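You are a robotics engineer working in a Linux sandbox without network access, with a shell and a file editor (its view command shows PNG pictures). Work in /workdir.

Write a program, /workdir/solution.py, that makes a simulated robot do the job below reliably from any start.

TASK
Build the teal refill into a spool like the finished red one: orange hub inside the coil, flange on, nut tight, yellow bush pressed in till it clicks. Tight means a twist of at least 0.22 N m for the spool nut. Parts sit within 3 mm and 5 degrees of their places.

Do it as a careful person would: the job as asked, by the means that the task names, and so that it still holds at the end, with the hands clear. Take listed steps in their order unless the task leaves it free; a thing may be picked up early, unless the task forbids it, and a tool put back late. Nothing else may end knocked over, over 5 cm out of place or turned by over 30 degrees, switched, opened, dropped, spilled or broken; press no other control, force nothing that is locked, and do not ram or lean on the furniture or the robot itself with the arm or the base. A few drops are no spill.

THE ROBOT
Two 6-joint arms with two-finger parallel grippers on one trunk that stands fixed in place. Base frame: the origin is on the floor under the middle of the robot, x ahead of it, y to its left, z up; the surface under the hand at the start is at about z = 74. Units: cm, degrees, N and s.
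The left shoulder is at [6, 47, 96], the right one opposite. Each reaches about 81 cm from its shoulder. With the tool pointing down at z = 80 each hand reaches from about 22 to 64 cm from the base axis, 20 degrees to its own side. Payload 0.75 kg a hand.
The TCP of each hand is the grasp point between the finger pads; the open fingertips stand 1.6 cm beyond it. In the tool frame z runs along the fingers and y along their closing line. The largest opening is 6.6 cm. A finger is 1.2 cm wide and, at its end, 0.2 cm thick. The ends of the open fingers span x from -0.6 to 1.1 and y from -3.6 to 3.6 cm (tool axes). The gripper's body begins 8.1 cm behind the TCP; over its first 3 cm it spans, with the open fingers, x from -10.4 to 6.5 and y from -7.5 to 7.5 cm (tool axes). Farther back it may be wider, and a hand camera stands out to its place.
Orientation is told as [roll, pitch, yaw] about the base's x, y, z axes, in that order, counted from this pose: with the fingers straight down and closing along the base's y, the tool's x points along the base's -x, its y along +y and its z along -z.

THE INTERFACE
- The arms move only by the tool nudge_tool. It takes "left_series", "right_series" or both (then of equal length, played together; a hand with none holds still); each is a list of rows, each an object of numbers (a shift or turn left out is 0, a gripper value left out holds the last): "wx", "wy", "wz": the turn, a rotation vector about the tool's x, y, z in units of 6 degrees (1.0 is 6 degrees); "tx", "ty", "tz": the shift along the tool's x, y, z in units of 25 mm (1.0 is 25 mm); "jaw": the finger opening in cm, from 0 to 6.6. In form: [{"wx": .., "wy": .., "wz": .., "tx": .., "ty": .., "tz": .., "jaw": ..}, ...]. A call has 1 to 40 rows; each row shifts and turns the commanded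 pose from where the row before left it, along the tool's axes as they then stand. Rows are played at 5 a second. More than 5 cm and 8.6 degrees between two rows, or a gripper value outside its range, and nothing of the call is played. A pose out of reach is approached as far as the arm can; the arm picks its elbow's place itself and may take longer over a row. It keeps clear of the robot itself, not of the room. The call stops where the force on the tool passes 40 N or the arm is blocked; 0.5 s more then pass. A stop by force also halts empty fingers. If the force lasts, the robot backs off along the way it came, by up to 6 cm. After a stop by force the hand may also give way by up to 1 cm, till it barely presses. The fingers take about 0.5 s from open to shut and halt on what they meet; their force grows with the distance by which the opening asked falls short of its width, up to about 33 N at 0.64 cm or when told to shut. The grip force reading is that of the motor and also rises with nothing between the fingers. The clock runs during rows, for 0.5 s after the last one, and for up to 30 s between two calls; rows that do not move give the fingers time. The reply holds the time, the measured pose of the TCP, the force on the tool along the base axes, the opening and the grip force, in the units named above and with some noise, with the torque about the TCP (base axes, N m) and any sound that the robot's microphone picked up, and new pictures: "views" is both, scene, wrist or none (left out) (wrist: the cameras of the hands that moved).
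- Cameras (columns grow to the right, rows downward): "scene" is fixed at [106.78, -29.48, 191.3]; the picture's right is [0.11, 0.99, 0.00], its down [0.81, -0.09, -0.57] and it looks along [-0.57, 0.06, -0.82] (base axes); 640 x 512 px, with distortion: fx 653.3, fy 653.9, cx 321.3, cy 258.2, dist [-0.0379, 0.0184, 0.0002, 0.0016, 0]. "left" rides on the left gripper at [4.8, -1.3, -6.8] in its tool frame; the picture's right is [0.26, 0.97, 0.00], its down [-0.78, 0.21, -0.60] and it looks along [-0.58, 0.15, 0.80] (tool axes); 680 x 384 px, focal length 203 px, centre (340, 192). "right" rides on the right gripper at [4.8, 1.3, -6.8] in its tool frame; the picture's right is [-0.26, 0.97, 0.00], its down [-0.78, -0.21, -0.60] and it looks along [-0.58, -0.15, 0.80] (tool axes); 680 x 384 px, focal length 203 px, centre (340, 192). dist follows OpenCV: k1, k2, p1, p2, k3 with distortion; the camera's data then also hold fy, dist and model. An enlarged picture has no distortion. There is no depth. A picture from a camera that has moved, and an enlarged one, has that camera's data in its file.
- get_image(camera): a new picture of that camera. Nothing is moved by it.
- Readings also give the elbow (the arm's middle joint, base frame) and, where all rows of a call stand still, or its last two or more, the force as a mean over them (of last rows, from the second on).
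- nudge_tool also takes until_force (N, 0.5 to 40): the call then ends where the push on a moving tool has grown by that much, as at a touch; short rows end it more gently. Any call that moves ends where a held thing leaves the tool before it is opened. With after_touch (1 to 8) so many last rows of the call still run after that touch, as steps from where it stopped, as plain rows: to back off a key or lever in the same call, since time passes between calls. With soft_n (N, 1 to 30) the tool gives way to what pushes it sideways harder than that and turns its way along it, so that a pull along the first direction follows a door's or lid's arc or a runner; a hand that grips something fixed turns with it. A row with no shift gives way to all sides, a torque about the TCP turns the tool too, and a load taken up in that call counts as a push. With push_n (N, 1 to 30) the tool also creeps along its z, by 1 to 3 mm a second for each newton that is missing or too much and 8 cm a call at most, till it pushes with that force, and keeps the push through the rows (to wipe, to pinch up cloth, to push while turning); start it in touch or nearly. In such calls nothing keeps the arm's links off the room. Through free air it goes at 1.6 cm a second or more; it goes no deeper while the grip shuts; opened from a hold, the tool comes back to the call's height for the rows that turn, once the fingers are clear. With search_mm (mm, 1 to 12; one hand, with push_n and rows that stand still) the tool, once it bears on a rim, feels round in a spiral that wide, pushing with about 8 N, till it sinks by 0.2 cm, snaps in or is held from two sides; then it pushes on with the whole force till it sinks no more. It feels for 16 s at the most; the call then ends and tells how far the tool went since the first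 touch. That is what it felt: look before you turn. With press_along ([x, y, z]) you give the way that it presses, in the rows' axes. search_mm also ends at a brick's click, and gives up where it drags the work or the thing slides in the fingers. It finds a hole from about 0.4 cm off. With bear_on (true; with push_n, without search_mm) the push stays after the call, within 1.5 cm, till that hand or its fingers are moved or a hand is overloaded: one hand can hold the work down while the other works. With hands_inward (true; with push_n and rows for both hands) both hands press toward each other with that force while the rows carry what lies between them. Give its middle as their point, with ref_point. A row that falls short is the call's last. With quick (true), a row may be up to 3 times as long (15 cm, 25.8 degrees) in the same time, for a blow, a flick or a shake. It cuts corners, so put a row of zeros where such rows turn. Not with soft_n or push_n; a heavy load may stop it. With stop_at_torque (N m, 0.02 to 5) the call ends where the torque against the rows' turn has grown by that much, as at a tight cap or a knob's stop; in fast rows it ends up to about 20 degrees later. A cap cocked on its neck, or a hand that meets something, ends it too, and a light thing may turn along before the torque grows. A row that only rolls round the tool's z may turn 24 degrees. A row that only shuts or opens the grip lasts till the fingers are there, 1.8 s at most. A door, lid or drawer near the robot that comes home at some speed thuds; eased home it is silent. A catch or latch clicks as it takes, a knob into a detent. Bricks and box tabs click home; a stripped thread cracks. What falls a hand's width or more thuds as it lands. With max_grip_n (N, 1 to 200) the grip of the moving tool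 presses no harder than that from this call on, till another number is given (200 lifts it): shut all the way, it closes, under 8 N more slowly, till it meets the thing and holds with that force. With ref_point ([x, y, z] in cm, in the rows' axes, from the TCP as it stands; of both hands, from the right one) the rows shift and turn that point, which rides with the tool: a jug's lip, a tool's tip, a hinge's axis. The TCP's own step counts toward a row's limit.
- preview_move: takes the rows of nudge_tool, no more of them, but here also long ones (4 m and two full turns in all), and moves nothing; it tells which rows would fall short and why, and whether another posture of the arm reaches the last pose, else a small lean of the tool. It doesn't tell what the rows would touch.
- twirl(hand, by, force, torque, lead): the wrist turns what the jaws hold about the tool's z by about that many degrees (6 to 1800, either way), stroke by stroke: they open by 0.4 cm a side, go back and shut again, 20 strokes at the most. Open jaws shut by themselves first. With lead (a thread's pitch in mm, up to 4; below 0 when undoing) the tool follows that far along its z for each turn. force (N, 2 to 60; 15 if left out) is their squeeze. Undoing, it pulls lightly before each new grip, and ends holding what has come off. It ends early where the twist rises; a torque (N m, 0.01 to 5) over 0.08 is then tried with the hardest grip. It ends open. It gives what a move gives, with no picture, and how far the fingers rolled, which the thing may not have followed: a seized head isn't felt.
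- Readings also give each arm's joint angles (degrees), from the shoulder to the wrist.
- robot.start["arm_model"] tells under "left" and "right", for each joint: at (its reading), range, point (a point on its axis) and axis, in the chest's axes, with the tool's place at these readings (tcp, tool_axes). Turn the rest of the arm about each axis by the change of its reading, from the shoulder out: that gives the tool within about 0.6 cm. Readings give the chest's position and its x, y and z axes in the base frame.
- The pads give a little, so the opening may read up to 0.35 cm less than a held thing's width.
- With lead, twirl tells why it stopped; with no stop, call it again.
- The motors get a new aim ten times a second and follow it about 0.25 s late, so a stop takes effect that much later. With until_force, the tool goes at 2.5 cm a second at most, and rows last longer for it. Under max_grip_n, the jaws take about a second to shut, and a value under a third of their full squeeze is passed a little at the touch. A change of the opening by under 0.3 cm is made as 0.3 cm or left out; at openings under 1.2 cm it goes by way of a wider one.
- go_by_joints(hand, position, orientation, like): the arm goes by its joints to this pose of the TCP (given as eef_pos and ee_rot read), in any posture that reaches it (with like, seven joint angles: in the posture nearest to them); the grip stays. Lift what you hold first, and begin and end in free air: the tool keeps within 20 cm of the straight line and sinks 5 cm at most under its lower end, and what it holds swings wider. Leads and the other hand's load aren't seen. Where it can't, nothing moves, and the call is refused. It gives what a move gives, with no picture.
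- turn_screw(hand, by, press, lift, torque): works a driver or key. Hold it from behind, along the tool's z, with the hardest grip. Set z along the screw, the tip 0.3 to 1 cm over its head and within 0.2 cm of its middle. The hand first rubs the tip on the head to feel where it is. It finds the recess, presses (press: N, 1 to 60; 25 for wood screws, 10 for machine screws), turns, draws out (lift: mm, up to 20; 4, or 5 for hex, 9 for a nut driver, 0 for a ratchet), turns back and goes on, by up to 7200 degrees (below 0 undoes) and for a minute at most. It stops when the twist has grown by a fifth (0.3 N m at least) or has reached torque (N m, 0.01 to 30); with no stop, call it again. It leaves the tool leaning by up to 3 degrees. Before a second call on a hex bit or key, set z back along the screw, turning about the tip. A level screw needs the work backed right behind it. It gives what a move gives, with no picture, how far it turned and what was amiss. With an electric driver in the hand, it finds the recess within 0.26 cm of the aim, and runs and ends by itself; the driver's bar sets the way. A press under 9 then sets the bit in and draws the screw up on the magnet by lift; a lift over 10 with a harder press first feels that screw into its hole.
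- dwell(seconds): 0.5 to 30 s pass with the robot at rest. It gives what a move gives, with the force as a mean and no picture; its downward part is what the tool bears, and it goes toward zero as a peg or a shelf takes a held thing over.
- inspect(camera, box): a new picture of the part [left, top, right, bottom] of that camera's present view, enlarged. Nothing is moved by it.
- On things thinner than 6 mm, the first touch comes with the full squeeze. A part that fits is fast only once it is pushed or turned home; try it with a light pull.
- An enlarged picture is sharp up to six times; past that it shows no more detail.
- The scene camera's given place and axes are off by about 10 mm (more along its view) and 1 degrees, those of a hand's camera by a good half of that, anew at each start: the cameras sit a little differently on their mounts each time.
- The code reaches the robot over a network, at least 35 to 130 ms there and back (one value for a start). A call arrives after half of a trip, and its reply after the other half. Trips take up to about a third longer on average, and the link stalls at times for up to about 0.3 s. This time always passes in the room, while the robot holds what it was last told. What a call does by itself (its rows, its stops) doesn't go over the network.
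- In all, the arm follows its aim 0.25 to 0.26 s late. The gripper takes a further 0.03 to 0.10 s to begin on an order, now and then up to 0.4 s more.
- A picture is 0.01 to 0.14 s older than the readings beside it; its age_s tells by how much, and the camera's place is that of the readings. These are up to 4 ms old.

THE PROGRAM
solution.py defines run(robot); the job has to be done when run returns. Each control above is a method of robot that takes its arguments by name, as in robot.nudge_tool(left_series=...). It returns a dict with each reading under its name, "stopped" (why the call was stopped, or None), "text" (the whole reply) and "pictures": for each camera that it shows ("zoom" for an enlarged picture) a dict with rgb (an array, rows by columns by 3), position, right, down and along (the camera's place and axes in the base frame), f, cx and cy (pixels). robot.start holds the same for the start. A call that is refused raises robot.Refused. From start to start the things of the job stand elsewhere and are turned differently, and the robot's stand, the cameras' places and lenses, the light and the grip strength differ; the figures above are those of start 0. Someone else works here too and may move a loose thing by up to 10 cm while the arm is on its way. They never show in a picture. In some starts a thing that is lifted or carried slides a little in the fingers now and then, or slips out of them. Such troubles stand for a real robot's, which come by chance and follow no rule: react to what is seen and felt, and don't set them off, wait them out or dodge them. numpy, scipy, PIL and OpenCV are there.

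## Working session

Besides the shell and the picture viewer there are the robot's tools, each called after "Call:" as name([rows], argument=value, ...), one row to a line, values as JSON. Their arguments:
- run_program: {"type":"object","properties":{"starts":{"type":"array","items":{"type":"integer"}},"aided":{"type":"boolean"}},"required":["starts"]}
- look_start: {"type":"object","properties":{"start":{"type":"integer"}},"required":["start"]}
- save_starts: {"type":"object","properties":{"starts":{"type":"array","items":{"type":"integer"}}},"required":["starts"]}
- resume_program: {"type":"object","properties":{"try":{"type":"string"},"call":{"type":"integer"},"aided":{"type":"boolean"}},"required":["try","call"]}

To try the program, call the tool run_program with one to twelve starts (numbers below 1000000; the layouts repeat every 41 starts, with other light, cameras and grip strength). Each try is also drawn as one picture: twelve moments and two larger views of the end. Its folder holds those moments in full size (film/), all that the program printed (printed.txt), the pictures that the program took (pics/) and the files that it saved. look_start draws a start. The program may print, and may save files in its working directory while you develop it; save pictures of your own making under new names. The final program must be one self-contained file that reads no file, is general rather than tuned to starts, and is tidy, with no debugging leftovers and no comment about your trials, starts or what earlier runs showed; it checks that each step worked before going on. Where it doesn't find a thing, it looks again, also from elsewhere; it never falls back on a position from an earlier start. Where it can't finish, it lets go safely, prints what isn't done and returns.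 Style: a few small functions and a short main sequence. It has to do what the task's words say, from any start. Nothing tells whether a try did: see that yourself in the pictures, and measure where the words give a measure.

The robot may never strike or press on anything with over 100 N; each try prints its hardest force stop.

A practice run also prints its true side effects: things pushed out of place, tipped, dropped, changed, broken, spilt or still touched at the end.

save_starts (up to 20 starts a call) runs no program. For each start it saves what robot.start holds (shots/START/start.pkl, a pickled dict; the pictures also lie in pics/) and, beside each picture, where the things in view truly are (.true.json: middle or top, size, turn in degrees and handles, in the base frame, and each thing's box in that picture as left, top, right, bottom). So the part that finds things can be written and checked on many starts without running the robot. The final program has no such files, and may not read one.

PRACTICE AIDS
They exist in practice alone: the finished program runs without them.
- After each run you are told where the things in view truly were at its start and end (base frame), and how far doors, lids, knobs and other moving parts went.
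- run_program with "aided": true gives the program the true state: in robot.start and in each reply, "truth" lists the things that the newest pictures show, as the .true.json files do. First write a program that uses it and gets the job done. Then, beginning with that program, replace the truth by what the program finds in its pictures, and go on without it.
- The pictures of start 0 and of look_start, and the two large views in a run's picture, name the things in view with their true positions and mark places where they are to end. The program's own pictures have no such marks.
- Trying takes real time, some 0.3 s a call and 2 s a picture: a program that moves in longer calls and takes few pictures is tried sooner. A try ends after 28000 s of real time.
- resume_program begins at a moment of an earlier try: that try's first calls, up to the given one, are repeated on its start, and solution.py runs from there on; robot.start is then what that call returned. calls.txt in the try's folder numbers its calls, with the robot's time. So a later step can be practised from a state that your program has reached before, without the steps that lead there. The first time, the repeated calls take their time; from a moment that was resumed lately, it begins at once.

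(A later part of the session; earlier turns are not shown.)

```bash
cd /workdir && cat src/c_arm.py src/d_world.py
```

```text
# ---------------------------------------------------------------- arms

JOINTS = [0, 1, 3, 4, 5, 6]
FRICTION_LAG = np.radians([0.1, 0.85, 0.36, 0.05, 0.12, 0.1])
STEP_SCATTER = np.radians([0.04, 0.04, 0.04, 0.2, 0.2, 0.2])
WRIST_REACH = 58.3


class Arm:
    """One arm. Its poses are the true ones: the readings with the estimated joint offsets.

    A joint moves only once its command leads it by the lag that its friction causes.
    """

    def __init__(self, robot, side):
        self.robot, self.side = robot, side
        model, chest = robot.start["arm_model"][side], np.array(robot.start["chest position"])
        self.at, self.limits = np.radians(model["at"])[JOINTS], np.radians(model["range"])[JOINTS]
        self.points, self.axes = np.array(model["point"])[JOINTS] + chest, unit(np.array(model["axis"])[JOINTS])
        self.home = make_pose(model["tcp"] + chest, Rotation.from_matrix(np.transpose(model["tool_axes"])).as_matrix())
        self.shoulder = self.points[1]
        self.offsets, self.lead = np.zeros(6), np.zeros(6)
        self.joints, self.travelled, self.heard_click = self.at, 0.0, False
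        self.read(robot.start)

    def forward(self, joints):
        """The tool's pose and Jacobian."""
        chain, points, axes = np.eye(4), [], []
        for point, axis, rotation in zip(self.points, self.axes, turn(self.axes * (joints - self.at)[:, None])):
            points.append(apply(chain, point))
            axes.append(chain[:3, :3] @ axis)
            chain = chain @ make_pose(point - rotation @ point, rotation)
        pose = chain @ self.home
        return pose, np.c_[np.cross(axes, pose[:3, 3] - np.array(points)), axes].T

    def inverse(self, goal, joints):
        """The joint angles for a pose, or for the nearest one that the arm reaches."""
        scale = np.repeat([1.0, 20.0], 3)
        for _ in range(40):
            pose, jacobian = self.forward(joints)
            jacobian, miss = scale[:, None] * jacobian, scale * difference(goal, pose)
            if norm(miss) < 1e-3:
                break
            step = np.linalg.solve(jacobian.T @ jacobian + 0.3 * np.eye(6), jacobian.T @ miss)
            joints = np.clip(joints + step / max(1, np.abs(step).max() / 0.3), *self.limits.T)
        return joints

    def read(self, reply):
        self.reply = reply
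        rotation = Rotation.from_euler("xyz", reply[self.side + "_ee_rot"], degrees=True).as_matrix() @ TOOL_DOWN
        before = self.joints
        self.joints = self.inverse(make_pose(reply[self.side + "_eef_pos"], rotation),
                                   np.radians(reply[self.side + "_joint angles"])[JOINTS])
        self.travelled += np.abs(self.joints - before).sum()
        self.gap = reply[self.side + "_finger_gap"]
        self.twist = -rotation[:, 2] @ reply[self.side + "_ft_torque"]

    @property
    def pose(self):
        return self.forward(self.joints + self.offsets)[0]

    @property
    def roll(self):
        return np.degrees(self.joints[5])

    def stretch(self, pose):
        """How far the wrist is from the shoulder at this pose of the tool."""
        return norm(apply(pose, [0, 0, -20]) - self.shoulder)

    def play(self, rows, **options):
        """Plays rows and tells whether they ran to their end."""
        for first in range(0, len(rows), 40):
            self.read(self.robot.nudge_tool(**{self.side + "_series": rows[first:first + 40]}, **options))
            self.heard_click |= bool(re.search("heard.*(snap|click)", self.reply["text"]))
            if self.reply["stopped"]:
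                self.lead = np.zeros(6)
                require(options, f"the {self.side} hand was stopped: {self.reply['stopped']}")
                return False
        return True

    def jaw(self, opening):
        self.play([{"jaw": float(opening)}, {}, {}])

    def roll_to(self, degrees, shift=np.zeros(3), **options):
        """Turns the tool about its own axis till the last joint is at that angle, after a shift."""
        way = degrees - self.roll
        count = int(abs(way) / 23.5) + 1
        first = [row(make_pose(self.pose[:3, :3].T @ shift))] * bool(shift.any())
        self.play(first + [{"wz": float(way / count / 6)}] * count + [{}] * 3, **options)

    def press(self, force, rows=6, **options):
        """Pushes straight down with that force. The push stays in the command."""
        self.play([{}] * rows, push_n=force, press_along=(-self.pose[2, :3]).tolist(), **options)
        self.lead = np.zeros(6)

    def ease_off(self, opening):
        """Takes back a push, which would make the freed hand drop, and opens the fingers."""
        self.press(1)
        self.play([{"jaw": opening}, {"tz": -0.2}, {}])

    def relax(self):
        """Sets the command where the arm is, so that it no longer leans on what it has touched."""
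        self.play([row(inv(self.forward(self.joints + self.lead)[0]) @ self.forward(self.joints)[0]), {}])
        self.lead = np.zeros(6)

    def step(self, change, speed=2.0, free=True, **options):
        """Turns the joints by so much, with the tool on a straight line, making up for their friction.
        Unless the move is through free air, what it falls short by stays in the command."""
        before, way = self.joints, np.sign(change) * (np.abs(change) > 2e-4)
        lead = np.where(way, way * np.maximum(way * self.lead, FRICTION_LAG), self.lead)
        start, taut, end = (self.forward(before + ahead)[0] for ahead in (self.lead, lead, lead + change))
        motion = difference(end, taut)
        count = int(np.ceil(max(norm(motion[:3]) / speed, np.degrees(norm(motion[3:])) / 5.2, 0.1)))
        shares = np.arange(1, count + 1) / count
        if count > 3:
            shares = (1 - np.cos(np.pi * shares)) / 2
        path = [start, taut] + [make_pose(taut[:3, 3] + s * motion[:3], turn(s * motion[3:]) @ taut[:3, :3]) for s in shares]
        if self.play([row(inv(a) @ b) for a, b in zip(path, path[1:])] + [{}], **options):
            lead = lead + change - (self.joints - before)
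            slid = free & (way * (self.joints - before) > np.radians(0.12))
            self.lead = np.where(slid, np.sign(lead) * FRICTION_LAG, lead)

    def move(self, goal, speed=2.0, **options):
        self.step(self.inverse(goal, self.joints + self.offsets) - self.offsets - self.joints, speed, **options)

    def settle(self, goal, point, sideways=0.05, upward=0.15, tilt=1.0):
        """Trims the pose till a point (in the tool's frame) is where the goal has it, moving few joints."""
        weights = 1 / np.r_[sideways, sideways, upward, np.radians([tilt, tilt, 4])]
        for tried in range(8):
            pose, jacobian = self.forward(self.joints + self.offsets)
            jacobian[:3] += np.cross(jacobian[3:].T, pose[:3, :3] @ point).T
            jacobian = weights[:, None] * jacobian
            miss = weights * difference(goal @ make_pose(point), pose @ make_pose(point))
            if norm(miss) < 1.4 + 0.25 * tried:
                break
            self.step(min((self.trim(jacobian, miss, mask) for mask in range(1, 64)), key=lambda t: t[0])[1])

    def trim(self, jacobian, miss, mask):
        """The cost and the joint changes of a correction by the joints in the bit mask."""
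        used = np.array([bool(mask >> k & 1) for k in range(6)])
        change = np.zeros(6)
        change[used] = np.linalg.lstsq(jacobian[:, used], miss, rcond=None)[0]
        doubt = used * (STEP_SCATTER + 0.15 * np.maximum(FRICTION_LAG - np.sign(change) * self.lead, 0))
        return norm(miss - jacobian @ change) ** 2 + norm(jacobian * doubt) ** 2, change


def row(motion):
    """A row of nudge_tool for a motion in the tool's frame."""
    values = np.r_[motion[:3, 3] / 2.5, Rotation.from_matrix(motion[:3, :3]).as_rotvec(degrees=True) / 6]
    return dict(zip(("tx", "ty", "tz", "wx", "wy", "wz"), values.tolist()))


# ---------------------------------------------------------------- where everything is

SIDES = ("left", "right")
HAND_BODY = np.array([[x, y, -8.1] for x in np.linspace(-10.4, 6.5, 9) for y in np.linspace(-7.5, 7.5, 8)]
                     + [[x, y, -6.5] for x in (4, 6.5) for y in (-2, 0, 2)])


def stances(tilts):
    """The ways in which a part may lie with its axis at these tilts."""
    return [Rotation.from_euler("yz", [tilt, yaw], degrees=True).as_matrix() for tilt in tilts
            for yaw in range(0, 360, 20 if tilt > 45 else 45) if tilt % 180 or not yaw]


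STANCES = {name: stances((0, 62, 90, 120, 180) if name in ("hub", "bush") else (0, 14, 28)) for name in SHAPES}


def hand_points(gap):
    """Points all over the fingers and the front of the gripper's body, in the tool's frame."""
    return np.vstack([Fingers(gap).corners(sign, length) for sign in (-1, 1) for length in (2, 3.5, 5, 6.5)] + [HAND_BODY])


class World:
    """A Kalman filter over the arms' joint offsets, the cameras' mounts and the parts' poses.

    Each thing rides on a parent: a hand, the spool half or (None) the table.
    """

    def __init__(self, robot):
        self.robot = robot
        self.arms = {side: Arm(robot, side) for side in SIDES}
        names = [*SIDES, *(camera + " camera" for camera in (*SIDES, "scene")), *SHAPES]
        self.block = {name: slice(6 * k, 6 * k + 6) for k, name in enumerate(names)}
        self.covariance = np.zeros((6 * len(names),) * 2)
        self.parent, self.local, self.mounted = {}, {}, []
        self.mount = {side: inv(arm.pose) @ Picture.pose_of(robot.start["pictures"][side]) for side, arm in self.arms.items()}
        self.put("scene camera", None, Picture.pose_of(robot.start["pictures"]["scene"]), (1, 1, 1.5), (1, 1, 1))

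    def set_doubt(self, name, sigma):
        self.covariance[self.block[name]] = self.covariance[:, self.block[name]] = 0
        self.loosen(name, sigma)

    def loosen(self, name, sigma):
        self.covariance[self.block[name], self.block[name]] += np.diag(np.square(sigma))

    def unsettle(self, name, point, shift, tilt):
        """The thing may have shifted on its parent, and tilted about a point (in its own frame)."""
        lever = np.eye(6)
        lever[:3, 3:] = np.cross(np.eye(3), point)
        self.covariance[self.block[name], self.block[name]] += (
            lever @ np.diag(np.r_[[shift] * 3, np.radians([tilt, tilt, 0])] ** 2) @ lever.T)

    def may_have_slid(self, name, shift):
        self.loosen(name, [shift, shift, 0, 0, 0, 0])

    def put(self, name, parent, local, shift, degrees):
        """Sets a thing's pose on its parent anew, with how far it may be off."""
        self.parent[name], self.local[name] = parent, local
        self.set_doubt(name, np.r_[shift, np.radians(degrees)])

    def hand_over(self, name, parent, shift, tilt):
        """From now on the thing rides on another parent."""
        self.put(name, parent, inv(self.pose(parent)) @ self.pose(name), [shift] * 3, (tilt, tilt, 0))

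    def pose(self, name, error=None):
        if name is None:
            return np.eye(4)
        own = np.zeros(6) if error is None else error[self.block[name]]
        if name in SIDES:
            arm = self.arms[name]
            return arm.forward(arm.joints + arm.offsets + own)[0]
        return self.pose(self.parent[name], error) @ self.local[name] @ make_pose(own[:3], turn(own[3:]))

    def parts(self):
        return [name for name in SHAPES if name in self.local]

    def chain(self, name):
        return [] if name is None else [name] + self.chain(self.parent.get(name))

    def sensitivity(self, viewer, name):
        """How the thing's pose, as seen from the viewer, changes with each unknown."""
        here, pose = self.pose(viewer), self.pose(name)
        slopes = np.zeros((6, len(self.covariance)))
        for link in set(self.chain(viewer) + self.chain(name)):
            for k in range(self.block[link].start, self.block[link].stop):
                error = 1e-5 * (np.arange(len(self.covariance)) == k)
                seen = here @ inv(self.pose(viewer, error)) @ self.pose(name, error)
                slopes[:, k] = np.r_[seen[:3, 3] - pose[:3, 3], swing(pose[:3, 2], seen[:3, 2])] / 1e-5
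        return slopes

    def doubt(self, viewer, name):
        """The covariance of the thing's pose as seen from the viewer."""
        for side, arm in self.arms.items():
            self.loosen(side, np.radians([0.04, 0.08, 0.08, 0.15, 0.15, 0.15]) * np.sqrt(arm.travelled))
            arm.travelled = 0.0
        slopes = self.sensitivity(viewer, name)
        return slopes @ self.covariance @ slopes.T

    def update(self, camera, name, fit):
        """Takes in a sighting, unless it is at odds with all that is known."""
        viewer, pose = camera + " camera", self.pose(name)
        sight = fit.pose[:3, 3] - self.pose(viewer)[:3, 3]
        noise = fit.covariance + np.diag(np.r_[[0.015] * 3, np.radians([0.15] * 3)] ** 2)
        noise[:3, :3] += np.outer(sight, sight) * 0.003 ** 2
        miss = np.r_[fit.pose[:3, 3] - pose[:3, 3], swing(pose[:3, 2], fit.pose[:3, 2])]
        spread = self.doubt(viewer, name) + noise
        if miss @ np.linalg.solve(spread, miss) > 60:
            return False
        gain = self.covariance @ self.sensitivity(viewer, name).T @ inv(spread)
        self.covariance -= gain @ spread @ gain.T
        error = gain @ miss
        for side, arm in self.arms.items():
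            arm.offsets = arm.offsets + error[self.block[side]]
        for thing in self.local:
            own = error[self.block[thing]]
            self.local[thing] = self.local[thing] @ make_pose(own[:3], turn(own[3:]))
        if name == "nut":
            lobe = self.pose(name)[:3, :3].T @ fit.pose[:3, 0]
            self.local[name] = self.local[name] @ make_pose(rotation=turn(np.arctan2(lobe[1], lobe[0]) * UP))
        return True

    def picture(self, camera, around=None, margin=0.0):
        """A new picture, enlarged round the given points if there are any; None if they are out of view."""
        if around is None:
            data = self.robot.get_image(camera=camera)["pictures"][camera]
        else:
            box = self.box(camera, around, margin)
            if box is None:
                return None
            data = self.robot.inspect(camera=camera, box=box)["pictures"]["zoom"]
        if camera in SIDES:
            arm = self.arms[camera]
            arm.joints = arm.inverse(Picture.pose_of(data) @ inv(self.mount[camera]), arm.joints)
        return Picture(data, self.pose(camera + " camera"))

    def box(self, camera, points, margin):
        whole = Picture(self.robot.start["pictures"][camera], self.pose(camera + " camera"))
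        pixels = whole.project(points)
        pixels = pixels[whole.shows(pixels, 0)]
        if len(pixels) < 10:
            return None
        pad = margin * whole.f / norm(points.mean(0) - whole.eye) + 3
        share = np.clip(((np.ptp(pixels, axis=0) + 2 * pad) / whole.size).max(), 1 / 7, 1)
        half = share * whole.size / 2
        middle = np.clip((pixels.min(0) + pixels.max(0)) / 2, half, whole.size - half)
        return np.round(np.r_[middle - half, middle + half]).astype(int).tolist()

    def close_up(self, camera, name, pose, margin):
        """An enlarged picture of a part at that pose, with the fingers masked; None if it is out of view."""
        eye = apply(inv(pose), self.pose(camera + " camera")[:3, 3])
        picture = self.picture(camera, apply(pose, SHAPES[name].outline(eye)[0]), margin)
        for arm in self.arms.values() if picture else ():
            if norm(arm.pose[:3, 3] - pose[:3, 3]) < 60 and angle(arm.pose[:3, 3] - picture.eye, picture.pose[:3, 2]) < 40:
                for sign in (-1, 1):
                    picture.cover(apply(arm.pose, Fingers(arm.gap).corners(sign, 6.5)))
        return picture

    def others(self, name):
        return [(SHAPES[other], self.pose(other)) for other in self.parts() if other != name]

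    def look(self, camera, name, reach=None, share=0.0, bore=0.0):
        """Looks for a part where it is expected and takes in what is seen. Tells whether it was there."""
        doubt = self.doubt(camera + " camera", name)
        sight = unit((self.pose(name) - self.pose(camera + " camera"))[:3, 3])
        along = sight @ doubt[:3, :3] @ sight
        depth = 2 * reach if reach else 0.2 + 2.5 * np.sqrt(along)
        reach = reach or 0.25 + 2.5 * np.sqrt(max(np.trace(doubt[:3, :3]) - along, 0))
        picture = self.close_up(camera, name, self.pose(name), reach)
        if picture is None:
            return False
        tilt = 1 + 2 * np.degrees(np.sqrt(np.trace(doubt[3:, 3:])))
        fit = locate(picture, SHAPES[name], self.pose(name), reach, depth, tilt, self.others(name))
        return fit.good and fit.share >= share and fit.bore >= bore and self.update(camera, name, fit)

    def survey(self, camera):
        picture = self.picture(camera)
        for arm in self.arms.values():
            if arm.side != camera:
                picture.cover(apply(arm.pose, np.vstack([hand_points(arm.gap), HAND_BODY - 14 * UP])))
        return Survey(picture)

    def find(self, name, camera, survey):
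        """Tries the places that have the part's colour, till an enlarged picture shows it standing there.
        A part that sits on the spool half is found together with it."""
        loose = "half" if name in self.mounted else name
        level = TABLE_Z + MARKS[name][0] + (self.local[name][2, 3] if loose != name else 0)
        on_tray, before = SHAPES[loose].radius < 3, self.local.get(loose)
        for place in survey.places(name, level):
            pixel = survey.picture.project(np.r_[place, level])
            place = Picture(self.robot.start["pictures"][camera], self.pose(camera + " camera")).on_level(pixel, level)
            self.put(loose, None, make_pose([*place[:2], TABLE_Z + 0.3 * on_tray]),
                     (8, 8, 0.1 + 0.2 * on_tray), (0.2, 0.2, 0))
            if self.look(camera, name, 1.8, 0.62, 0.45 * (loose == name)):
                return True
        if before is None:
            del self.local[loose]
        else:
            self.put(loose, None, before, (1, 1, 0.1), (0.2, 0.2, 0))
        return False

    def find_fallen(self, name, camera, survey):
        """Like find, for a part that may lie any way up, or on top of the others."""
        shape, level, eye = SHAPES[name], TABLE_Z + MARKS[name][0], survey.picture.eye
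        for place in survey.places(name, level, 3):
            point = np.r_[place, level]
            while any(other.hides(apply(inv(pose), [point - UP]), apply(inv(pose), eye))[0] for other, pose in self.others(name)):
                point += unit(eye - point)
            poses = [make_pose(point, rotation) @ make_pose(-0.7 * shape.height * UP) for rotation in STANCES[name]]
            picture = self.close_up(camera, name, poses[0], 2.5)
            fits = [locate(picture, shape, pose, 2.2, 6, 20, self.others(name)) for pose in poses if picture]
            fit = max(fits, key=lambda fit: fit.share * fit.count, default=Fit(None))
            if fit.good and fit.share > 0.62:
                self.put(name, None, fit.pose, (8, 8, 8), (30, 30, 0))
                return self.update(camera, name, fit)
        return False

    def calibrate(self, side):
        """Starts an arm's calibration anew: its camera is found on its mount from how it sees the fingers,
        and tied to the scene camera by parts that both see while nothing moves."""
        arm, fingers = self.arms[side], Fingers(self.arms[side].gap)
        arm.offsets, arm.travelled = np.zeros(6), 0.0
        self.set_doubt(side, np.radians([0.6, 1.3, 1.3, 1.5, 2.5, 2.5]))
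        self.put(side + " camera", side, self.mount[side], (0.5, 0.5, 0.8), (0.6, 0.6, 0.6))
        picture = self.picture(side, apply(arm.pose, fingers.outline(None)[0]), 1.2)
        fit = locate(picture, fingers, arm.pose, 1.6, 2.0, 1.0)
        if fit.share > 0.6:
            self.update(side, side, fit)
        large = [name for name in self.parts() if SHAPES[name].radius > 2.5]
        for name in sorted(large, key=lambda name: norm((self.pose(name) - arm.pose)[:3, 3]))[:3]:
            if self.look("scene", name, share=0.62):
                self.look(side, name, share=0.62)
```

```bash
cd /workdir && cat src/e_survey.py src/f_grip.py
```

```text
# ---------------------------------------------------------------- finding things by their colours

CELL = 0.25
GRID = np.stack(np.meshgrid(np.arange(14, 92, CELL), np.arange(-86, 50, CELL), indexing="ij"), -1)

# How a part stands out: its height above the table, a measure of its colour, its inner and outer radius.
MARKS = {
    "half": (0.4, lambda r, g, b: np.minimum(r, b), 5.7, 7.0),
    "flange": (0.4, lambda r, g, b: np.minimum(r, b), 5.7, 7.0),
    "coil": (3.6, lambda r, g, b: np.minimum(g, b) - r, 3.0, 6.2),
    "hub": (3.2, lambda r, g, b: np.maximum(np.minimum(r - g, g - b), 0), 0, 2.6),
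    "nut": (1.6, lambda r, g, b: -np.maximum(r, b), 1.1, 2.2),
    "bush": (2.3, lambda r, g, b: np.maximum(g - b - np.abs(r - g), 0), 0, 1.25),
}


class Survey:
    """A whole picture seen from above: where the table is bare, and where the finished spool stands."""

    def __init__(self, picture):
        self.picture = picture
        tone, shown = self.from_above(0)
        bright, tint = tone.mean(2), tone - tone.mean(2, keepdims=True)
        grey = shown & (norm(tint, axis=2) < 20) & (bright > 110)
        self.bare = (shown & (norm(tint - np.median(tint[grey], axis=0), axis=2) < 10)
                     & (bright > 0.65 * np.median(bright[grey])))
        _, labels = cv2.connectedComponents(cv2.erode(self.bare.astype(np.uint8), np.ones((9, 9))))
        hull = cv2.convexHull(np.argwhere(labels == 1 + np.bincount(labels.ravel())[1:].argmax())[:, ::-1])
        self.table = cv2.dilate(cv2.fillConvexPoly(np.zeros(bright.shape, np.uint8), hull, 1), np.ones((9, 9))) > 0
        self.bare &= self.table
        tone = self.from_above(4.4)[0]
        red = np.clip(tone[..., 0] - tone[..., 1] - 2 * np.abs(tone[..., 1] - tone[..., 2]), 0, 40)
        score = np.minimum(ring_mean(red, 3.8, 5.4), ring_mean(tone.min(2) - np.median(bright[grey]), 5.7, 7))
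        score *= self.table
        self.finished = GRID.reshape(-1, 2)[score.argmax()] if score.max() > 4 else None

    def from_above(self, height):
        pixels = self.picture.project(np.dstack([GRID, np.full(GRID.shape[:2], TABLE_Z + height)])).astype(np.float32)
        return (cv2.remap(self.picture.tone, pixels[..., 0], pixels[..., 1], cv2.INTER_LINEAR,
                          borderMode=cv2.BORDER_REPLICATE), self.picture.shows(pixels, 0))

    def places(self, name, level, count=5):
        """The likeliest places of a part whose mark is at that level, the best first."""
        height, (_, colour, inner, outer) = level - TABLE_Z, MARKS[name]
        tone, shown = self.from_above(height)
        shade = colour(*cv2.split(tone))
        around = [ring_mean(shade, outer + 0.4, outer + 1.4, sector) for sector in range(6)]
        score = (ring_mean(shade, inner, outer) - np.sort(around, axis=0)[3:5].mean(0)) * self.table * shown
        if self.finished is not None:
            eye = self.picture.eye
            for top in (2, 4.4, 8):
                seen = eye[:2] + (self.finished - eye[:2]) * (eye[2] - level) / (eye[2] - TABLE_Z - top)
                score[norm(GRID - seen, axis=2) < 6] = 0
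        places = []
        for _ in range(count):
            places.append(GRID.reshape(-1, 2)[score.argmax()])
            score[norm(GRID - places[-1], axis=2) < max(outer, 2.5)] = 0
        return places


def ring_mean(image, inner, outer, sector=None):
    """The mean over a ring, or over a sixth of it, round each cell."""
    y, x = np.mgrid[-40:41, -40:41] * CELL
    ring = (np.hypot(x, y) >= inner) & (np.hypot(x, y) <= outer)
    if sector is not None:
        ring &= np.floor(np.arctan2(y, x) / np.pi * 3) % 6 == sector
    return cv2.filter2D(image.astype(np.float32), -1, (ring / ring.sum()).astype(np.float32))


# ---------------------------------------------------------------- taking, carrying and setting down

# The fingertips' height above the part's underside, the opening to come with, the opening read when holding.
GRIPS = {"half": (6.4, 4.5, 2.0), "coil": (2.75, 4.8, 3.5), "hub": (1.0, 6.6, 5.1), "flange": (0.65, 6.6, 4.9),
         "nut": (0.35, 6.4, 4.45), "bush": (1.05, 4.5, 2.29)}
TIP = np.array([0.33, 0, 1.6])
WAIST = np.array([0, 0, 1.4])  # in the widest section of both the hub and the bush
COIL_WALL, COIL_ROLL = 4.45, 5
CARRY_Z = TABLE_Z + 9.6


def bearing(arm, place):
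    return np.degrees(np.arctan2(place[1] - arm.shoulder[1], place[0] - arm.shoulder[0]))


def tool_rotation(yaw, lean=0, roll=0):
    return Rotation.from_euler("xyz", [roll, -lean, yaw], degrees=True).as_matrix() @ TOOL_DOWN


def toppled(pose):
    return pose[2, 2] < 0.75


def heading(arm, pose):
    """How far the axis of a toppled part is turned out of the arm's plane."""
    return (np.degrees(np.arctan2(pose[1, 2], pose[0, 2])) - bearing(arm, pose[:3, 3]) + 90) % 180 - 90


def foot(name, pose):
    """The middle of a part's underside; if it is toppled, the point under its waist."""
    if not toppled(pose):
        return pose[:3, 3]
    lowest = min(z * pose[2, 2] - r * norm(pose[:2, 2]) for r, z in SHAPES[name].rings)
    return np.r_[apply(pose, WAIST)[:2], pose[2, 3] + lowest]


def level(world, name):
    return foot(name, world.pose(name))[2]


def within_reach(arm, pose):
    while arm.stretch(pose) > WRIST_REACH:
        pose = make_pose(0.2 * unit(arm.shoulder - apply(pose, [0, 0, -20])) * [1, 1, 0.1]) @ pose
    return pose


def lift(arm, height, speed=2.0):
    arm.move(within_reach(arm, raised(arm.pose, height)), speed)


def park(arm):
    """Takes the hand up and back, out of the other hand's way, with its camera facing the table."""
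    place = np.array([30, 0.72 * arm.shoulder[1], 98])
    if arm.pose[2, 3] < 88:
        lift(arm, 90 - arm.pose[2, 3])
    if abs(arm.roll) > 100:
        arm.roll_to(0)
    if norm(arm.pose[:3, 3] - place) > 3:
        arm.move(make_pose(place, tool_rotation(bearing(arm, place), 18)), 3)


def grip_pose(arm, name, pose, twist, lean, wall):
    """The tool's pose on a part. The coil is held by its left or right wall, with the inner finger flat on it."""
    place = foot(name, pose)
    rotation = tool_rotation(bearing(arm, place) + twist, lean, wall * COIL_ROLL)
    corner = 0.5 * abs(np.sin(np.radians(lean)))
    if toppled(pose):
        tip = apply(pose, WAIST) + 0.6 * rotation[:, 2]
        tip[2] = max(tip[2], place[2] + 0.25 + corner)
        return make_pose(tip - rotation @ TIP, rotation)
    tip = (GRIPS[name][0] + corner) * UP - wall * COIL_WALL * unit(rotation[:, 1] * [1, 1, 0])
    return make_pose(place, turn(swing(UP, pose[:3, 2]))) @ make_pose(tip - rotation @ TIP, rotation)


def clearance(world, name, points):
    """How far the points stay from the other parts."""
    least = 9.0
    for other in world.parts():
        local = apply(inv(world.pose(other)), points)
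        for _, radius, _, top in SHAPES[other].tubes if other != name else ():
            least = min(least, np.maximum(norm(local[:, :2], axis=1) - radius, local[:, 2] - top).min())
    return least


def plan_grip(world, arm, name, goal, hover, most_lean):
    """The most upright grip that reaches the part, its goal and the hover above that, and keeps the hand clear."""
    pose, options = world.pose(name), []
    twists, leans = np.arange(-90, 91, 15.0), range(0, most_lean + 1, 4)
    if name == "nut":
        lobe = np.degrees(np.arctan2(pose[1, 0], pose[0, 0])) - bearing(arm, pose[:3, 3])
        twists = lobe % 45 + np.arange(-90, 90, 45)
    elif toppled(pose):
        across = heading(arm, pose)
        twists, leans = [across, across % 180 - 90][:1 + (name == "bush")], range(-32, most_lean + 1, 4)
    for grip in itertools.product(twists, leans, (-1, 1) if name == "coil" else (0,)):
        start, end = (grip_pose(arm, name, at, *grip) for at in (pose, make_pose(goal)))
        stretch = max(map(arm.stretch, (start, raised(start, 3), end, raised(end, hover))))
        if stretch < WRIST_REACH:
            room = min(clearance(world, name, apply(start, hand_points(GRIPS[name][1]))),
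                       clearance(world, name, apply(end, HAND_BODY)))
            cost = abs(grip[1]) + 0.15 * abs(grip[0]) + 5 * max(stretch - 56, 0) + 25 * max(1.2 - room, 0)
            options.append((cost, grip))
    return min(options)[1] if options else None


def pick(world, arm, name, grip):
    """Comes down on a part in steps, looking at it from each, shuts the fingers on it and lifts it."""
    def goal(height):
        return within_reach(arm, raised(grip_pose(arm, name, world.pose(name), *grip), height))

    arm.jaw(GRIPS[name][1])
    world.may_have_slid(name, 0.7)
    for height in max(CARRY_Z + 2 - level(world, name) - GRIPS[name][0], 5), 3:
        arm.move(goal(height), 2.5)
        require(world.look(arm.side, name), f"the {name} is not where it was")
    arm.settle(goal(3), TIP, 0.12, 0.3, 1.5)
    arm.move(goal(0), 1)
    require(world.look(arm.side, name), f"the {name} is not between the fingers")
    arm.settle(goal(0), TIP, 0.08, 0.1, 1.5)
    arm.jaw(0)
    require(abs(arm.gap - GRIPS[name][2]) < 0.6, f"the fingers did not shut on the {name}")
    world.hand_over(name, arm.side, 0.2, 3)
    lift(arm, 3, 1.2)
    world.loosen(arm.side, np.radians([0.05, 0.2, 0.2, 0.4, 0.4, 0.1]))
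    check_hold(world, arm, name)
    lift(arm, max(CARRY_Z - level(world, name), 0.5))
    check_hold(world, arm, name)


def check_hold(world, arm, name):
    """Sees how the part lies in the fingers now."""
    require(arm.gap > GRIPS[name][2] / 2, f"the {name} slipped out of the fingers")
    for shift, tilt in (0.12, 2.5), (0.6, 8):
        world.unsettle(name, apply(inv(world.local[name]), TIP), shift, tilt)
        if world.look(arm.side, name):
            return
    raise Trouble(f"the {name} is not seen in the fingers")


def holding_at(world, arm, name, place):
    """The tool's pose that holds the part at a place, turned along with the arm, and upright unless it is toppled."""
    part = world.pose(name)
    rotation = turn(np.radians(bearing(arm, place) - bearing(arm, foot(name, part))) * UP)
    if not toppled(part):
        rotation = turn(swing(rotation @ part[:3, 2], UP)) @ rotation
    return within_reach(arm, make_pose(place, rotation) @ make_pose(-foot(name, part)) @ arm.pose)


def bring(world, arm, name, place, speed=2.0):
    arm.move(holding_at(world, arm, name, place), speed)
    check_hold(world, arm, name)


def release(world, arm, name, parent):
    """Opens the fingers a little and takes them up along the part."""
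    world.hand_over(name, parent, 0.25, 2.5)
    arm.jaw(min(arm.gap + (0.6 if name == "coil" else 1.4), 6.6))
    lift(arm, 2.5, 1)
    lift(arm, max(CARRY_Z + 3 - arm.pose[2, 3], 1))


def room_around(world, name, bare):
    """For each cell, how far it is from the end of the bare area and from the other parts."""
    room = cv2.distanceTransform(bare.astype(np.uint8), cv2.DIST_L2, 5) * CELL
    for other in world.parts():
        if name not in world.chain(other):
            keep_off = SHAPES[other].radius + 1.5 * (other == "half")
            room = np.minimum(room, norm(GRID - world.pose(other)[:2, 3], axis=2) - keep_off)
    return room


def cheapest(cost, name):
    require(np.isfinite(cost.min()), f"there is no room to set the {name} down")
    return np.r_[GRID.reshape(-1, 2)[cost.argmin()], TABLE_Z]


def free_spot(world, name, arm=None):
    """A bare place on the table: the nearest one that the arm reaches well, or else one that both arms reach."""
    survey = world.survey("scene")
    reach = {side: norm(GRID - world.arms[side].shoulder[:2], axis=2) for side in SIDES}
    away = norm(GRID - world.pose(name)[:2, 3], axis=2)
    room = room_around(world, name, survey.bare | (away < SHAPES[name].radius + 1.5) & survey.table & (name == "half"))
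    if arm:
        cost = away + 9 * np.maximum(np.abs(reach[arm.side] - 43) - 10, 0)
    else:
        cost = np.maximum(reach["left"], reach["right"] + 3) + 0.2 * reach["left"]
    return cheapest(np.where(room > SHAPES[name].radius + (0.7 if name in ("half", "coil") else 2.5), cost, np.inf), name)


def turning_spot(world, name, arm):
    """Of the places where the hand can lean far both ways, the one farthest from other things."""
    survey = world.survey("scene")
    usable = (room_around(world, name, survey.bare) > 5) & (np.abs(norm(GRID - arm.shoulder[:2], axis=2) - 40.5) < 2)
    return cheapest(np.where(usable, -room_around(world, name, survey.bare | ~survey.table), np.inf), name)


def sink(world, arm, name, place):
    """Lowers the part to a place in small steps, so that it presses but lightly on what may hold it up."""
    held_up = 0
    while held_up < 0.35 and level(world, name) > place[2] + 0.12:
        aim = holding_at(world, arm, name, np.r_[place[:2], max(level(world, name) - 0.4, place[2])])
        arm.move(aim, free=False)
        held_up = max(held_up + arm.pose[2, 3] - aim[2, 3] - 0.08, 0)


def set_down(world, arm, name, spot):
    sink(world, arm, name, spot - 1.2 * UP)
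    arm.relax()
    release(world, arm, name, None)


def move_to_spot(world, arm, name, grip, spot, posture=None):
    """Takes a part to a spot on the table; on the way the hand may take another posture (twist, lean)."""
    require(grip, f"the {name} is out of reach")
    pick(world, arm, name, grip)
    if posture:
        arm.move(make_pose([*spot[:2], arm.pose[2, 3] + 1], tool_rotation(bearing(arm, spot) + posture[0], posture[1])))
    bring(world, arm, name, np.r_[spot[:2], CARRY_Z])
    bring(world, arm, name, spot + 1.6 * UP)
    set_down(world, arm, name, spot)
    require(world.look(arm.side, name), f"the {name} did not stay where it was set down")


def stand_up(world, name):
    """Lays a toppled part in the plane of an arm, then tips it up by a quarter turn or two."""
    for arm in world.arms["right"], world.arms["left"]:
        spot = turning_spot(world, name, arm)
        grip = plan_grip(world, arm, name, spot, 3, 44)
        if grip:
            break
    require(grip, f"the {name} is out of reach")
    move_to_spot(world, arm, name, grip, spot, (grip[0] - heading(arm, world.pose(name)), grip[1]))
    for _ in range(3):
        pose = world.pose(name)
        if not toppled(pose):
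            return park(arm)
        tilt = angle(pose[:3, 2], UP)
        tip = np.copysign(tilt - 90 * (tilt > 105), pose[:2, 2] @ (pose[:2, 3] - arm.shoulder[:2]))
        move_to_spot(world, arm, name, (heading(arm, pose) * (tilt < 150), 6 - tip / 2, 0), spot, (0, 6 + tip / 2))
    raise Trouble(f"the {name} does not stand up")


def clear_hands(world):
    """Puts down on the table what the hands still hold, opens them and takes them away."""
    for arm in world.arms.values():
        for name in world.parts():
            if world.parent[name] == arm.side and arm.gap > GRIPS[name][2] / 2:
                lift(arm, max(CARRY_Z - level(world, name), 0.5), 1)
                spot = free_spot(world, name, arm)
                for height in CARRY_Z, TABLE_Z + 1.6:
                    arm.move(holding_at(world, arm, name, np.r_[spot[:2], height]))
                set_down(world, arm, name, spot)
            elif world.parent[name] == arm.side:
                world.hand_over(name, None, 1, 1)
        arm.jaw(min(arm.gap + 1.4, 6.6))
        park(arm)
```

```bash
cd /workdir && cat src/g_job.py; cat dev/build.sh dev/lg.sh dev/ed.py
```

```text
# ---------------------------------------------------------------- the job

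# Heights of a part's underside on the spool: just before it meets a close fit, where it is let go, where it then rests.
STACK = {"coil": (1.7, 0.45, 0.45), "hub": (7.9, 3.25, 1.05), "flange": (6.0, 4.05, 4.05),
         "nut": (7.9, 6.4, 6.4), "bush": (7.9, 6.75, 6.75)}
NUT_SEAT, BUSH_SEAT = 5.75, 6.6
PITCH = 0.2
TIGHT = 0.45  # N m at the wrist's motor: the nut's 0.22, the joint's own friction and a margin


def over_spool(world, height):
    return world.pose("half")[:3, 3] + height * UP


def on_spool(world, name):
    """How far a part is off the spool's axis, how high it is and how much it tilts."""
    pose = inv(world.pose("half")) @ world.pose(name)
    return norm(pose[:2, 3]), pose[2, 3], angle(pose[:3, 2], UP)


def widest_on_spool(world):
    return next((name for name in ("flange", "coil") if name in world.mounted), "half")


def see_spool(world, camera):
    return any([world.look(camera, name) for name in dict.fromkeys([widest_on_spool(world), "half"])])


def spool_was_touched(world):
    """The spool may have slid on the table, and the loose parts on it within their play."""
    world.may_have_slid("half", 0.3)
    if world.mounted:
        world.may_have_slid(widest_on_spool(world), 0.1)


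def search(world, name):
    """Looks for a part all over the table: with the scene camera, then from above with each hand's camera."""
    find = world.find if name == widest_on_spool(world) else world.find_fallen
    if find(name, "scene", world.survey("scene")):
        return
    for side, y in ("right", -50), ("right", -20), ("left", 15):
        arm, place = world.arms[side], np.array([36, y, 100])
        arm.move(within_reach(arm, make_pose(place, tool_rotation(bearing(arm, place) / 2))), 3)
        found = find(name, side, world.survey(side))
        park(arm)
        if found:
            return
    raise Trouble(f"the {name} cannot be found")


def get_ready(world):
    for arm in world.arms.values():
        arm.jaw(6.6)
        park(arm)
    survey = world.survey("scene")
    for name in SHAPES:
        world.find(name, "scene", survey)
    for side in SIDES:
        world.calibrate(side)
    if "half" not in world.local:
        search(world, "half")


def fetch(world, arm, name):
    """Takes a part with the right hand; one that lies too far away is first handed on by the left."""
    def plan(most_lean):
        return plan_grip(world, arm, name, over_spool(world, STACK[name][1]), 9.6 - STACK[name][1], most_lean)

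    if toppled(world.pose(name)):
        stand_up(world, name)
    if not plan(24):
        park(arm)
        left, spot = world.arms["left"], free_spot(world, name)
        grip = plan_grip(world, left, name, spot, 3, 44)
        if grip:
            move_to_spot(world, left, name, grip, spot)
            park(left)
    require(plan(44), f"the {name} is out of reach")
    pick(world, arm, name, plan(44))


def carry_to_spool(world, arm, name):
    """Stops beside the spindle, where the hand's camera sees it past the part, then goes over it."""
    side = 1 if world.local[name][1, 3] > 1 else -1
    for side in side, side, -side:
        above = over_spool(world, 9.6)
        aside = holding_at(world, arm, name, above)[:3, :2] @ [2, side * max(SHAPES[name].radius + 2.7, arm.gap + 2.5)]
        bring(world, arm, name, above + aside * [1, 1, 0])
        if see_spool(world, arm.side):
            return bring(world, arm, name, over_spool(world, 9.6), 1.5)
        park(arm)
        search(world, widest_on_spool(world))
    raise Trouble("the spool is not seen")


def got_down(world, arm, name):
    """Looks at the part and the spool after they have met. Tells whether the part is where it can be let go."""
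    world.may_have_slid("half", 0.3)
    check_hold(world, arm, name)
    return on_spool(world, name)[1] < STACK[name][1] + 0.35


def lower(world, arm, name):
    """Lines the part up just above its fit and lowers it. A flat part that catches is moved round in a spiral;
    the coil and the hub would tip in the fingers. Tells whether it went on."""
    gate, rest, _ = STACK[name]
    bring(world, arm, name, over_spool(world, gate + 0.7), 1)
    see_spool(world, arm.side)
    sink(world, arm, name, over_spool(world, gate))
    arm.settle(holding_at(world, arm, name, over_spool(world, gate)), world.local[name][:3, 3], upward=0.2)
    sink(world, arm, name, over_spool(world, rest))
    arm.relax()
    if got_down(world, arm, name):
        return True
    if name not in ("coil", "hub"):
        arm.press(5, search_mm=4)
        arm.press(1)
    return got_down(world, arm, name)


def sits_on_spool(world, name, height):
    off, z, tilt = on_spool(world, name)
    return off < 0.35 and z < height + 0.22 and tilt < 3.5


def confirm(world, arm, name, height):
    """Checks that a part that was let go sits on the spool's axis, no higher than that."""
    spool_was_touched(world)
    see_spool(world, arm.side)
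    require(world.look(arm.side, name), f"the {name} is not seen on the spool")
    require(sits_on_spool(world, name, height), f"the {name} does not sit right")
    spin = np.arctan2(*(inv(world.pose("half")) @ world.pose(name))[1::-1, 0])
    play = 0.12 if name in ("coil", "flange") else 0.04
    world.put(name, "half", make_pose(min(on_spool(world, name)[1], height) * UP, turn(spin * UP)),
              (play, play, 0.06), (0.3, 0.3, 0))


def draw_half_near(world, name):
    """Brings the spool half to where the right hand can stand upright over it."""
    arm = world.arms["right"]
    if norm((world.pose(name)[:3, 3] - arm.shoulder)[:2]) > 54.5:
        spot = free_spot(world, name, arm)
        move_to_spot(world, arm, name, plan_grip(world, arm, name, spot, 3, 44), spot)


def put_on(world, name):
    arm = world.arms["right"]
    if name not in world.local:
        search(world, name)
    if on_spool(world, name)[0] < 2.5:
        hover_over_spool(world, arm, 6.6)
        world.look(arm.side, name)
    if not sits_on_spool(world, name, STACK[name][2]):
        fetch(world, arm, name)
        arm.heard_click = False
        for tried in itertools.count(1):
            carry_to_spool(world, arm, name)
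            if lower(world, arm, name):
                break
            lift(arm, 9.6 - on_spool(world, name)[1], 1)
            world.may_have_slid("half", 0.4)
            require(tried < 5, f"the {name} does not go on")
        release(world, arm, name, "half")
        world.local[name][2, 3] -= STACK[name][1] - STACK[name][2]
        world.loosen(name, [0, 0, 0.2 * (STACK[name][1] - STACK[name][2]), 0, 0, 0])
    confirm(world, arm, name, STACK[name][2])
    world.mounted.append(name)


def upright_over_spool(world, height, yaw, point=TIP * UP):
    """The upright tool's pose with a point of it on the spool's axis at that height."""
    return make_pose(over_spool(world, height) - tool_rotation(yaw) @ point, tool_rotation(yaw))


def hover_over_spool(world, arm, opening):
    """Brings the empty hand over the spindle and looks at the spool from there."""
    arm.jaw(opening)
    for height in 13, 10.3:
        yaw = bearing(arm, over_spool(world, 0))
        arm.move(within_reach(arm, upright_over_spool(world, height, yaw)))
        require(see_spool(world, arm.side), "the spool is not where it was")


def regrip_nut(world, arm):
    """Rolls the open hand back as far as it goes and shuts it on two opposite lobes of the nut."""
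    def goal():
        yaw, lobe = (np.degrees(np.arctan2(pose[1, 0], pose[0, 0])) for pose in (arm.pose, world.pose("nut")))
        return upright_over_spool(world, on_spool(world, "nut")[1] + 0.7, yaw + 180 + (lobe - yaw + 22.5) % 45 - 22.5)

    arm.roll_to(-148)
    spool_was_touched(world)
    require(see_spool(world, arm.side) and world.look(arm.side, "nut"), "the nut is not seen on the spindle")
    arm.move(goal(), 1)
    arm.settle(goal(), TIP * UP, 0.07, 0.12, 1.0)
    arm.jaw(0)
    require(abs(arm.gap - GRIPS["nut"][2]) < 0.3, "the fingers did not shut on the nut")


def run_nut_down(world, arm, home):
    """One long stroke. Pressing makes the spool wander with the hand, so it is first steered back home.
    Tells whether the nut has met the flange."""
    before, start = arm.pose[:3, 3], arm.roll
    arm.roll_to(165, (home - over_spool(world, 0)) * [1, 1, 0], push_n=12)
    world.local["half"][:2, 3] += (arm.pose[:3, 3] - before)[:2]
    world.local["nut"][2, 3] = max(world.local["nut"][2, 3] - PITCH * (arm.roll - start) / 360, NUT_SEAT)
    world.loosen("nut", [0, 0, 0.08, 0, 0, 0])
    return arm.twist > 0.22


def twist_home(arm):
    """Turns in small steps, pressing the spool on the table so that it takes the twist. Tells whether it got tight."""
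    twists = []
    while len(twists) < 10 and sum(twist - TIGHT for twist in twists if twist > TIGHT) < 0.1:
        arm.roll_to(arm.roll + 4, push_n=22)
        twists.append(arm.twist)
    return max(twists) > TIGHT


def tighten(world, name):
    arm = world.arms["right"]
    hover_over_spool(world, arm, 6.4)
    home, met = over_spool(world, 0), False
    for _ in range(8):
        regrip_nut(world, arm)
        tight = (met or on_spool(world, name)[1] < NUT_SEAT + 0.03) and twist_home(arm)
        met = tight or run_nut_down(world, arm, home)
        arm.ease_off(6.4)
        if tight:
            lift(arm, 3)
            arm.roll_to(0)
            world.may_have_slid("half", 0.5)
            return confirm(world, arm, name, NUT_SEAT)
    raise Trouble("the nut does not get tight")


def press_in(world, name):
    """Presses on the bush's head with the fingertips, harder each time, till it clicks."""
    arm = world.arms["right"]
    hover_over_spool(world, arm, 4.5)
    goal = upright_over_spool(world, 9.0, bearing(arm, over_spool(world, 0)), TIP)
    arm.jaw(1.3)
    arm.move(goal, 1)
    arm.settle(goal, TIP, 0.08, 0.15, 1.5)
    for push in 12, 20, 25, 28:
        arm.play([{}] * 8, push_n=push)
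        if arm.heard_click:
            break
    arm.ease_off(1.3)
    lift(arm, 2)
    arm.jaw(4.5)
    world.may_have_slid("half", 0.6)
    require(arm.heard_click, "the bush did not click")
    confirm(world, arm, name, BUSH_SEAT)


def recover(world, name, recalibrate):
    """After a mishap: frees the hands and looks for the part and the spool anew."""
    clear_hands(world)
    for side in SIDES if recalibrate else ():
        world.arms[side].jaw(6.6)
        world.calibrate(side)
    if name in STACK and name not in world.mounted:
        world.local.pop(name, None)
        search(world, name)
    spool_was_touched(world)
    if not see_spool(world, "scene"):
        search(world, widest_on_spool(world))


def attempt(world, step, name, tries=5):
    for tried in range(1, tries + 1):
        try:
            if tried > 1:
                recover(world, name, tried > 2)
            return step(world, name)
        except (Trouble, world.robot.Refused):
            if tried == tries:
                raise


STEPS = [(draw_half_near, "half", "spool half within reach"), (put_on, "coil", "coil on the spool half"),
         (put_on, "hub", "hub inside the coil"), (put_on, "flange", "flange on"), (put_on, "nut", "nut on the spindle"),
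         (tighten, "nut", "nut tight"), (put_on, "bush", "bush in the spindle"), (press_in, "bush", "bush clicked home")]


def run(robot):
    world, to_do = World(robot), list(STEPS)
    try:
        get_ready(world)
        while to_do:
            attempt(world, *to_do[0][:2])
            to_do.pop(0)
    except (Trouble, robot.Refused) as trouble:
        print(f"Stopped: {trouble}. Not done: {', '.join(what for _, _, what in to_do)}.")
    try:
        clear_hands(world)
    except (Trouble, robot.Refused) as trouble:
        print(f"The hands are not clear: {trouble}.")
#!/bin/bash
# build.sh "letters" extra files... -> solution.py
cd /workdir; L=$1; shift
cat src/[$L]_*.py "$@" > solution.py && python3 -m py_compile solution.py
#!/bin/bash
# lg.sh run_dir : troubles and key lines
for d in "$@"; do echo "== $d"; grep -E "TROUBLE|!!|FAILED|REJECTED|RECOVER|STAND_UP|DROP|FOUND|LAID|SEARCH" $d/log.txt | awk '{k=$1; if ($2=="TROUBLE" && k==p) next; p=($2=="TROUBLE")?k:""; print}' | cut -c1-170 | head -${N:-14}; echo "  twists: $(grep -o "twist [-0-9.]*\|REGRIP" $d/log.txt | sed 's/twist //; s/REGRIP/|/' | tr '\n' ' ')"; done
def sub(path, a, b):
    s = open(path).read(); assert s.count(a) == 1, (path, a, s.count(a)); open(path, 'w').write(s.replace(a, b))
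def between(path, a, b, new):
    s = open(path).read(); i = s.index(a); j = s.index(b, i + 1) if b else len(s); open(path, 'w').write(s[:i] + new + s[j:])
```

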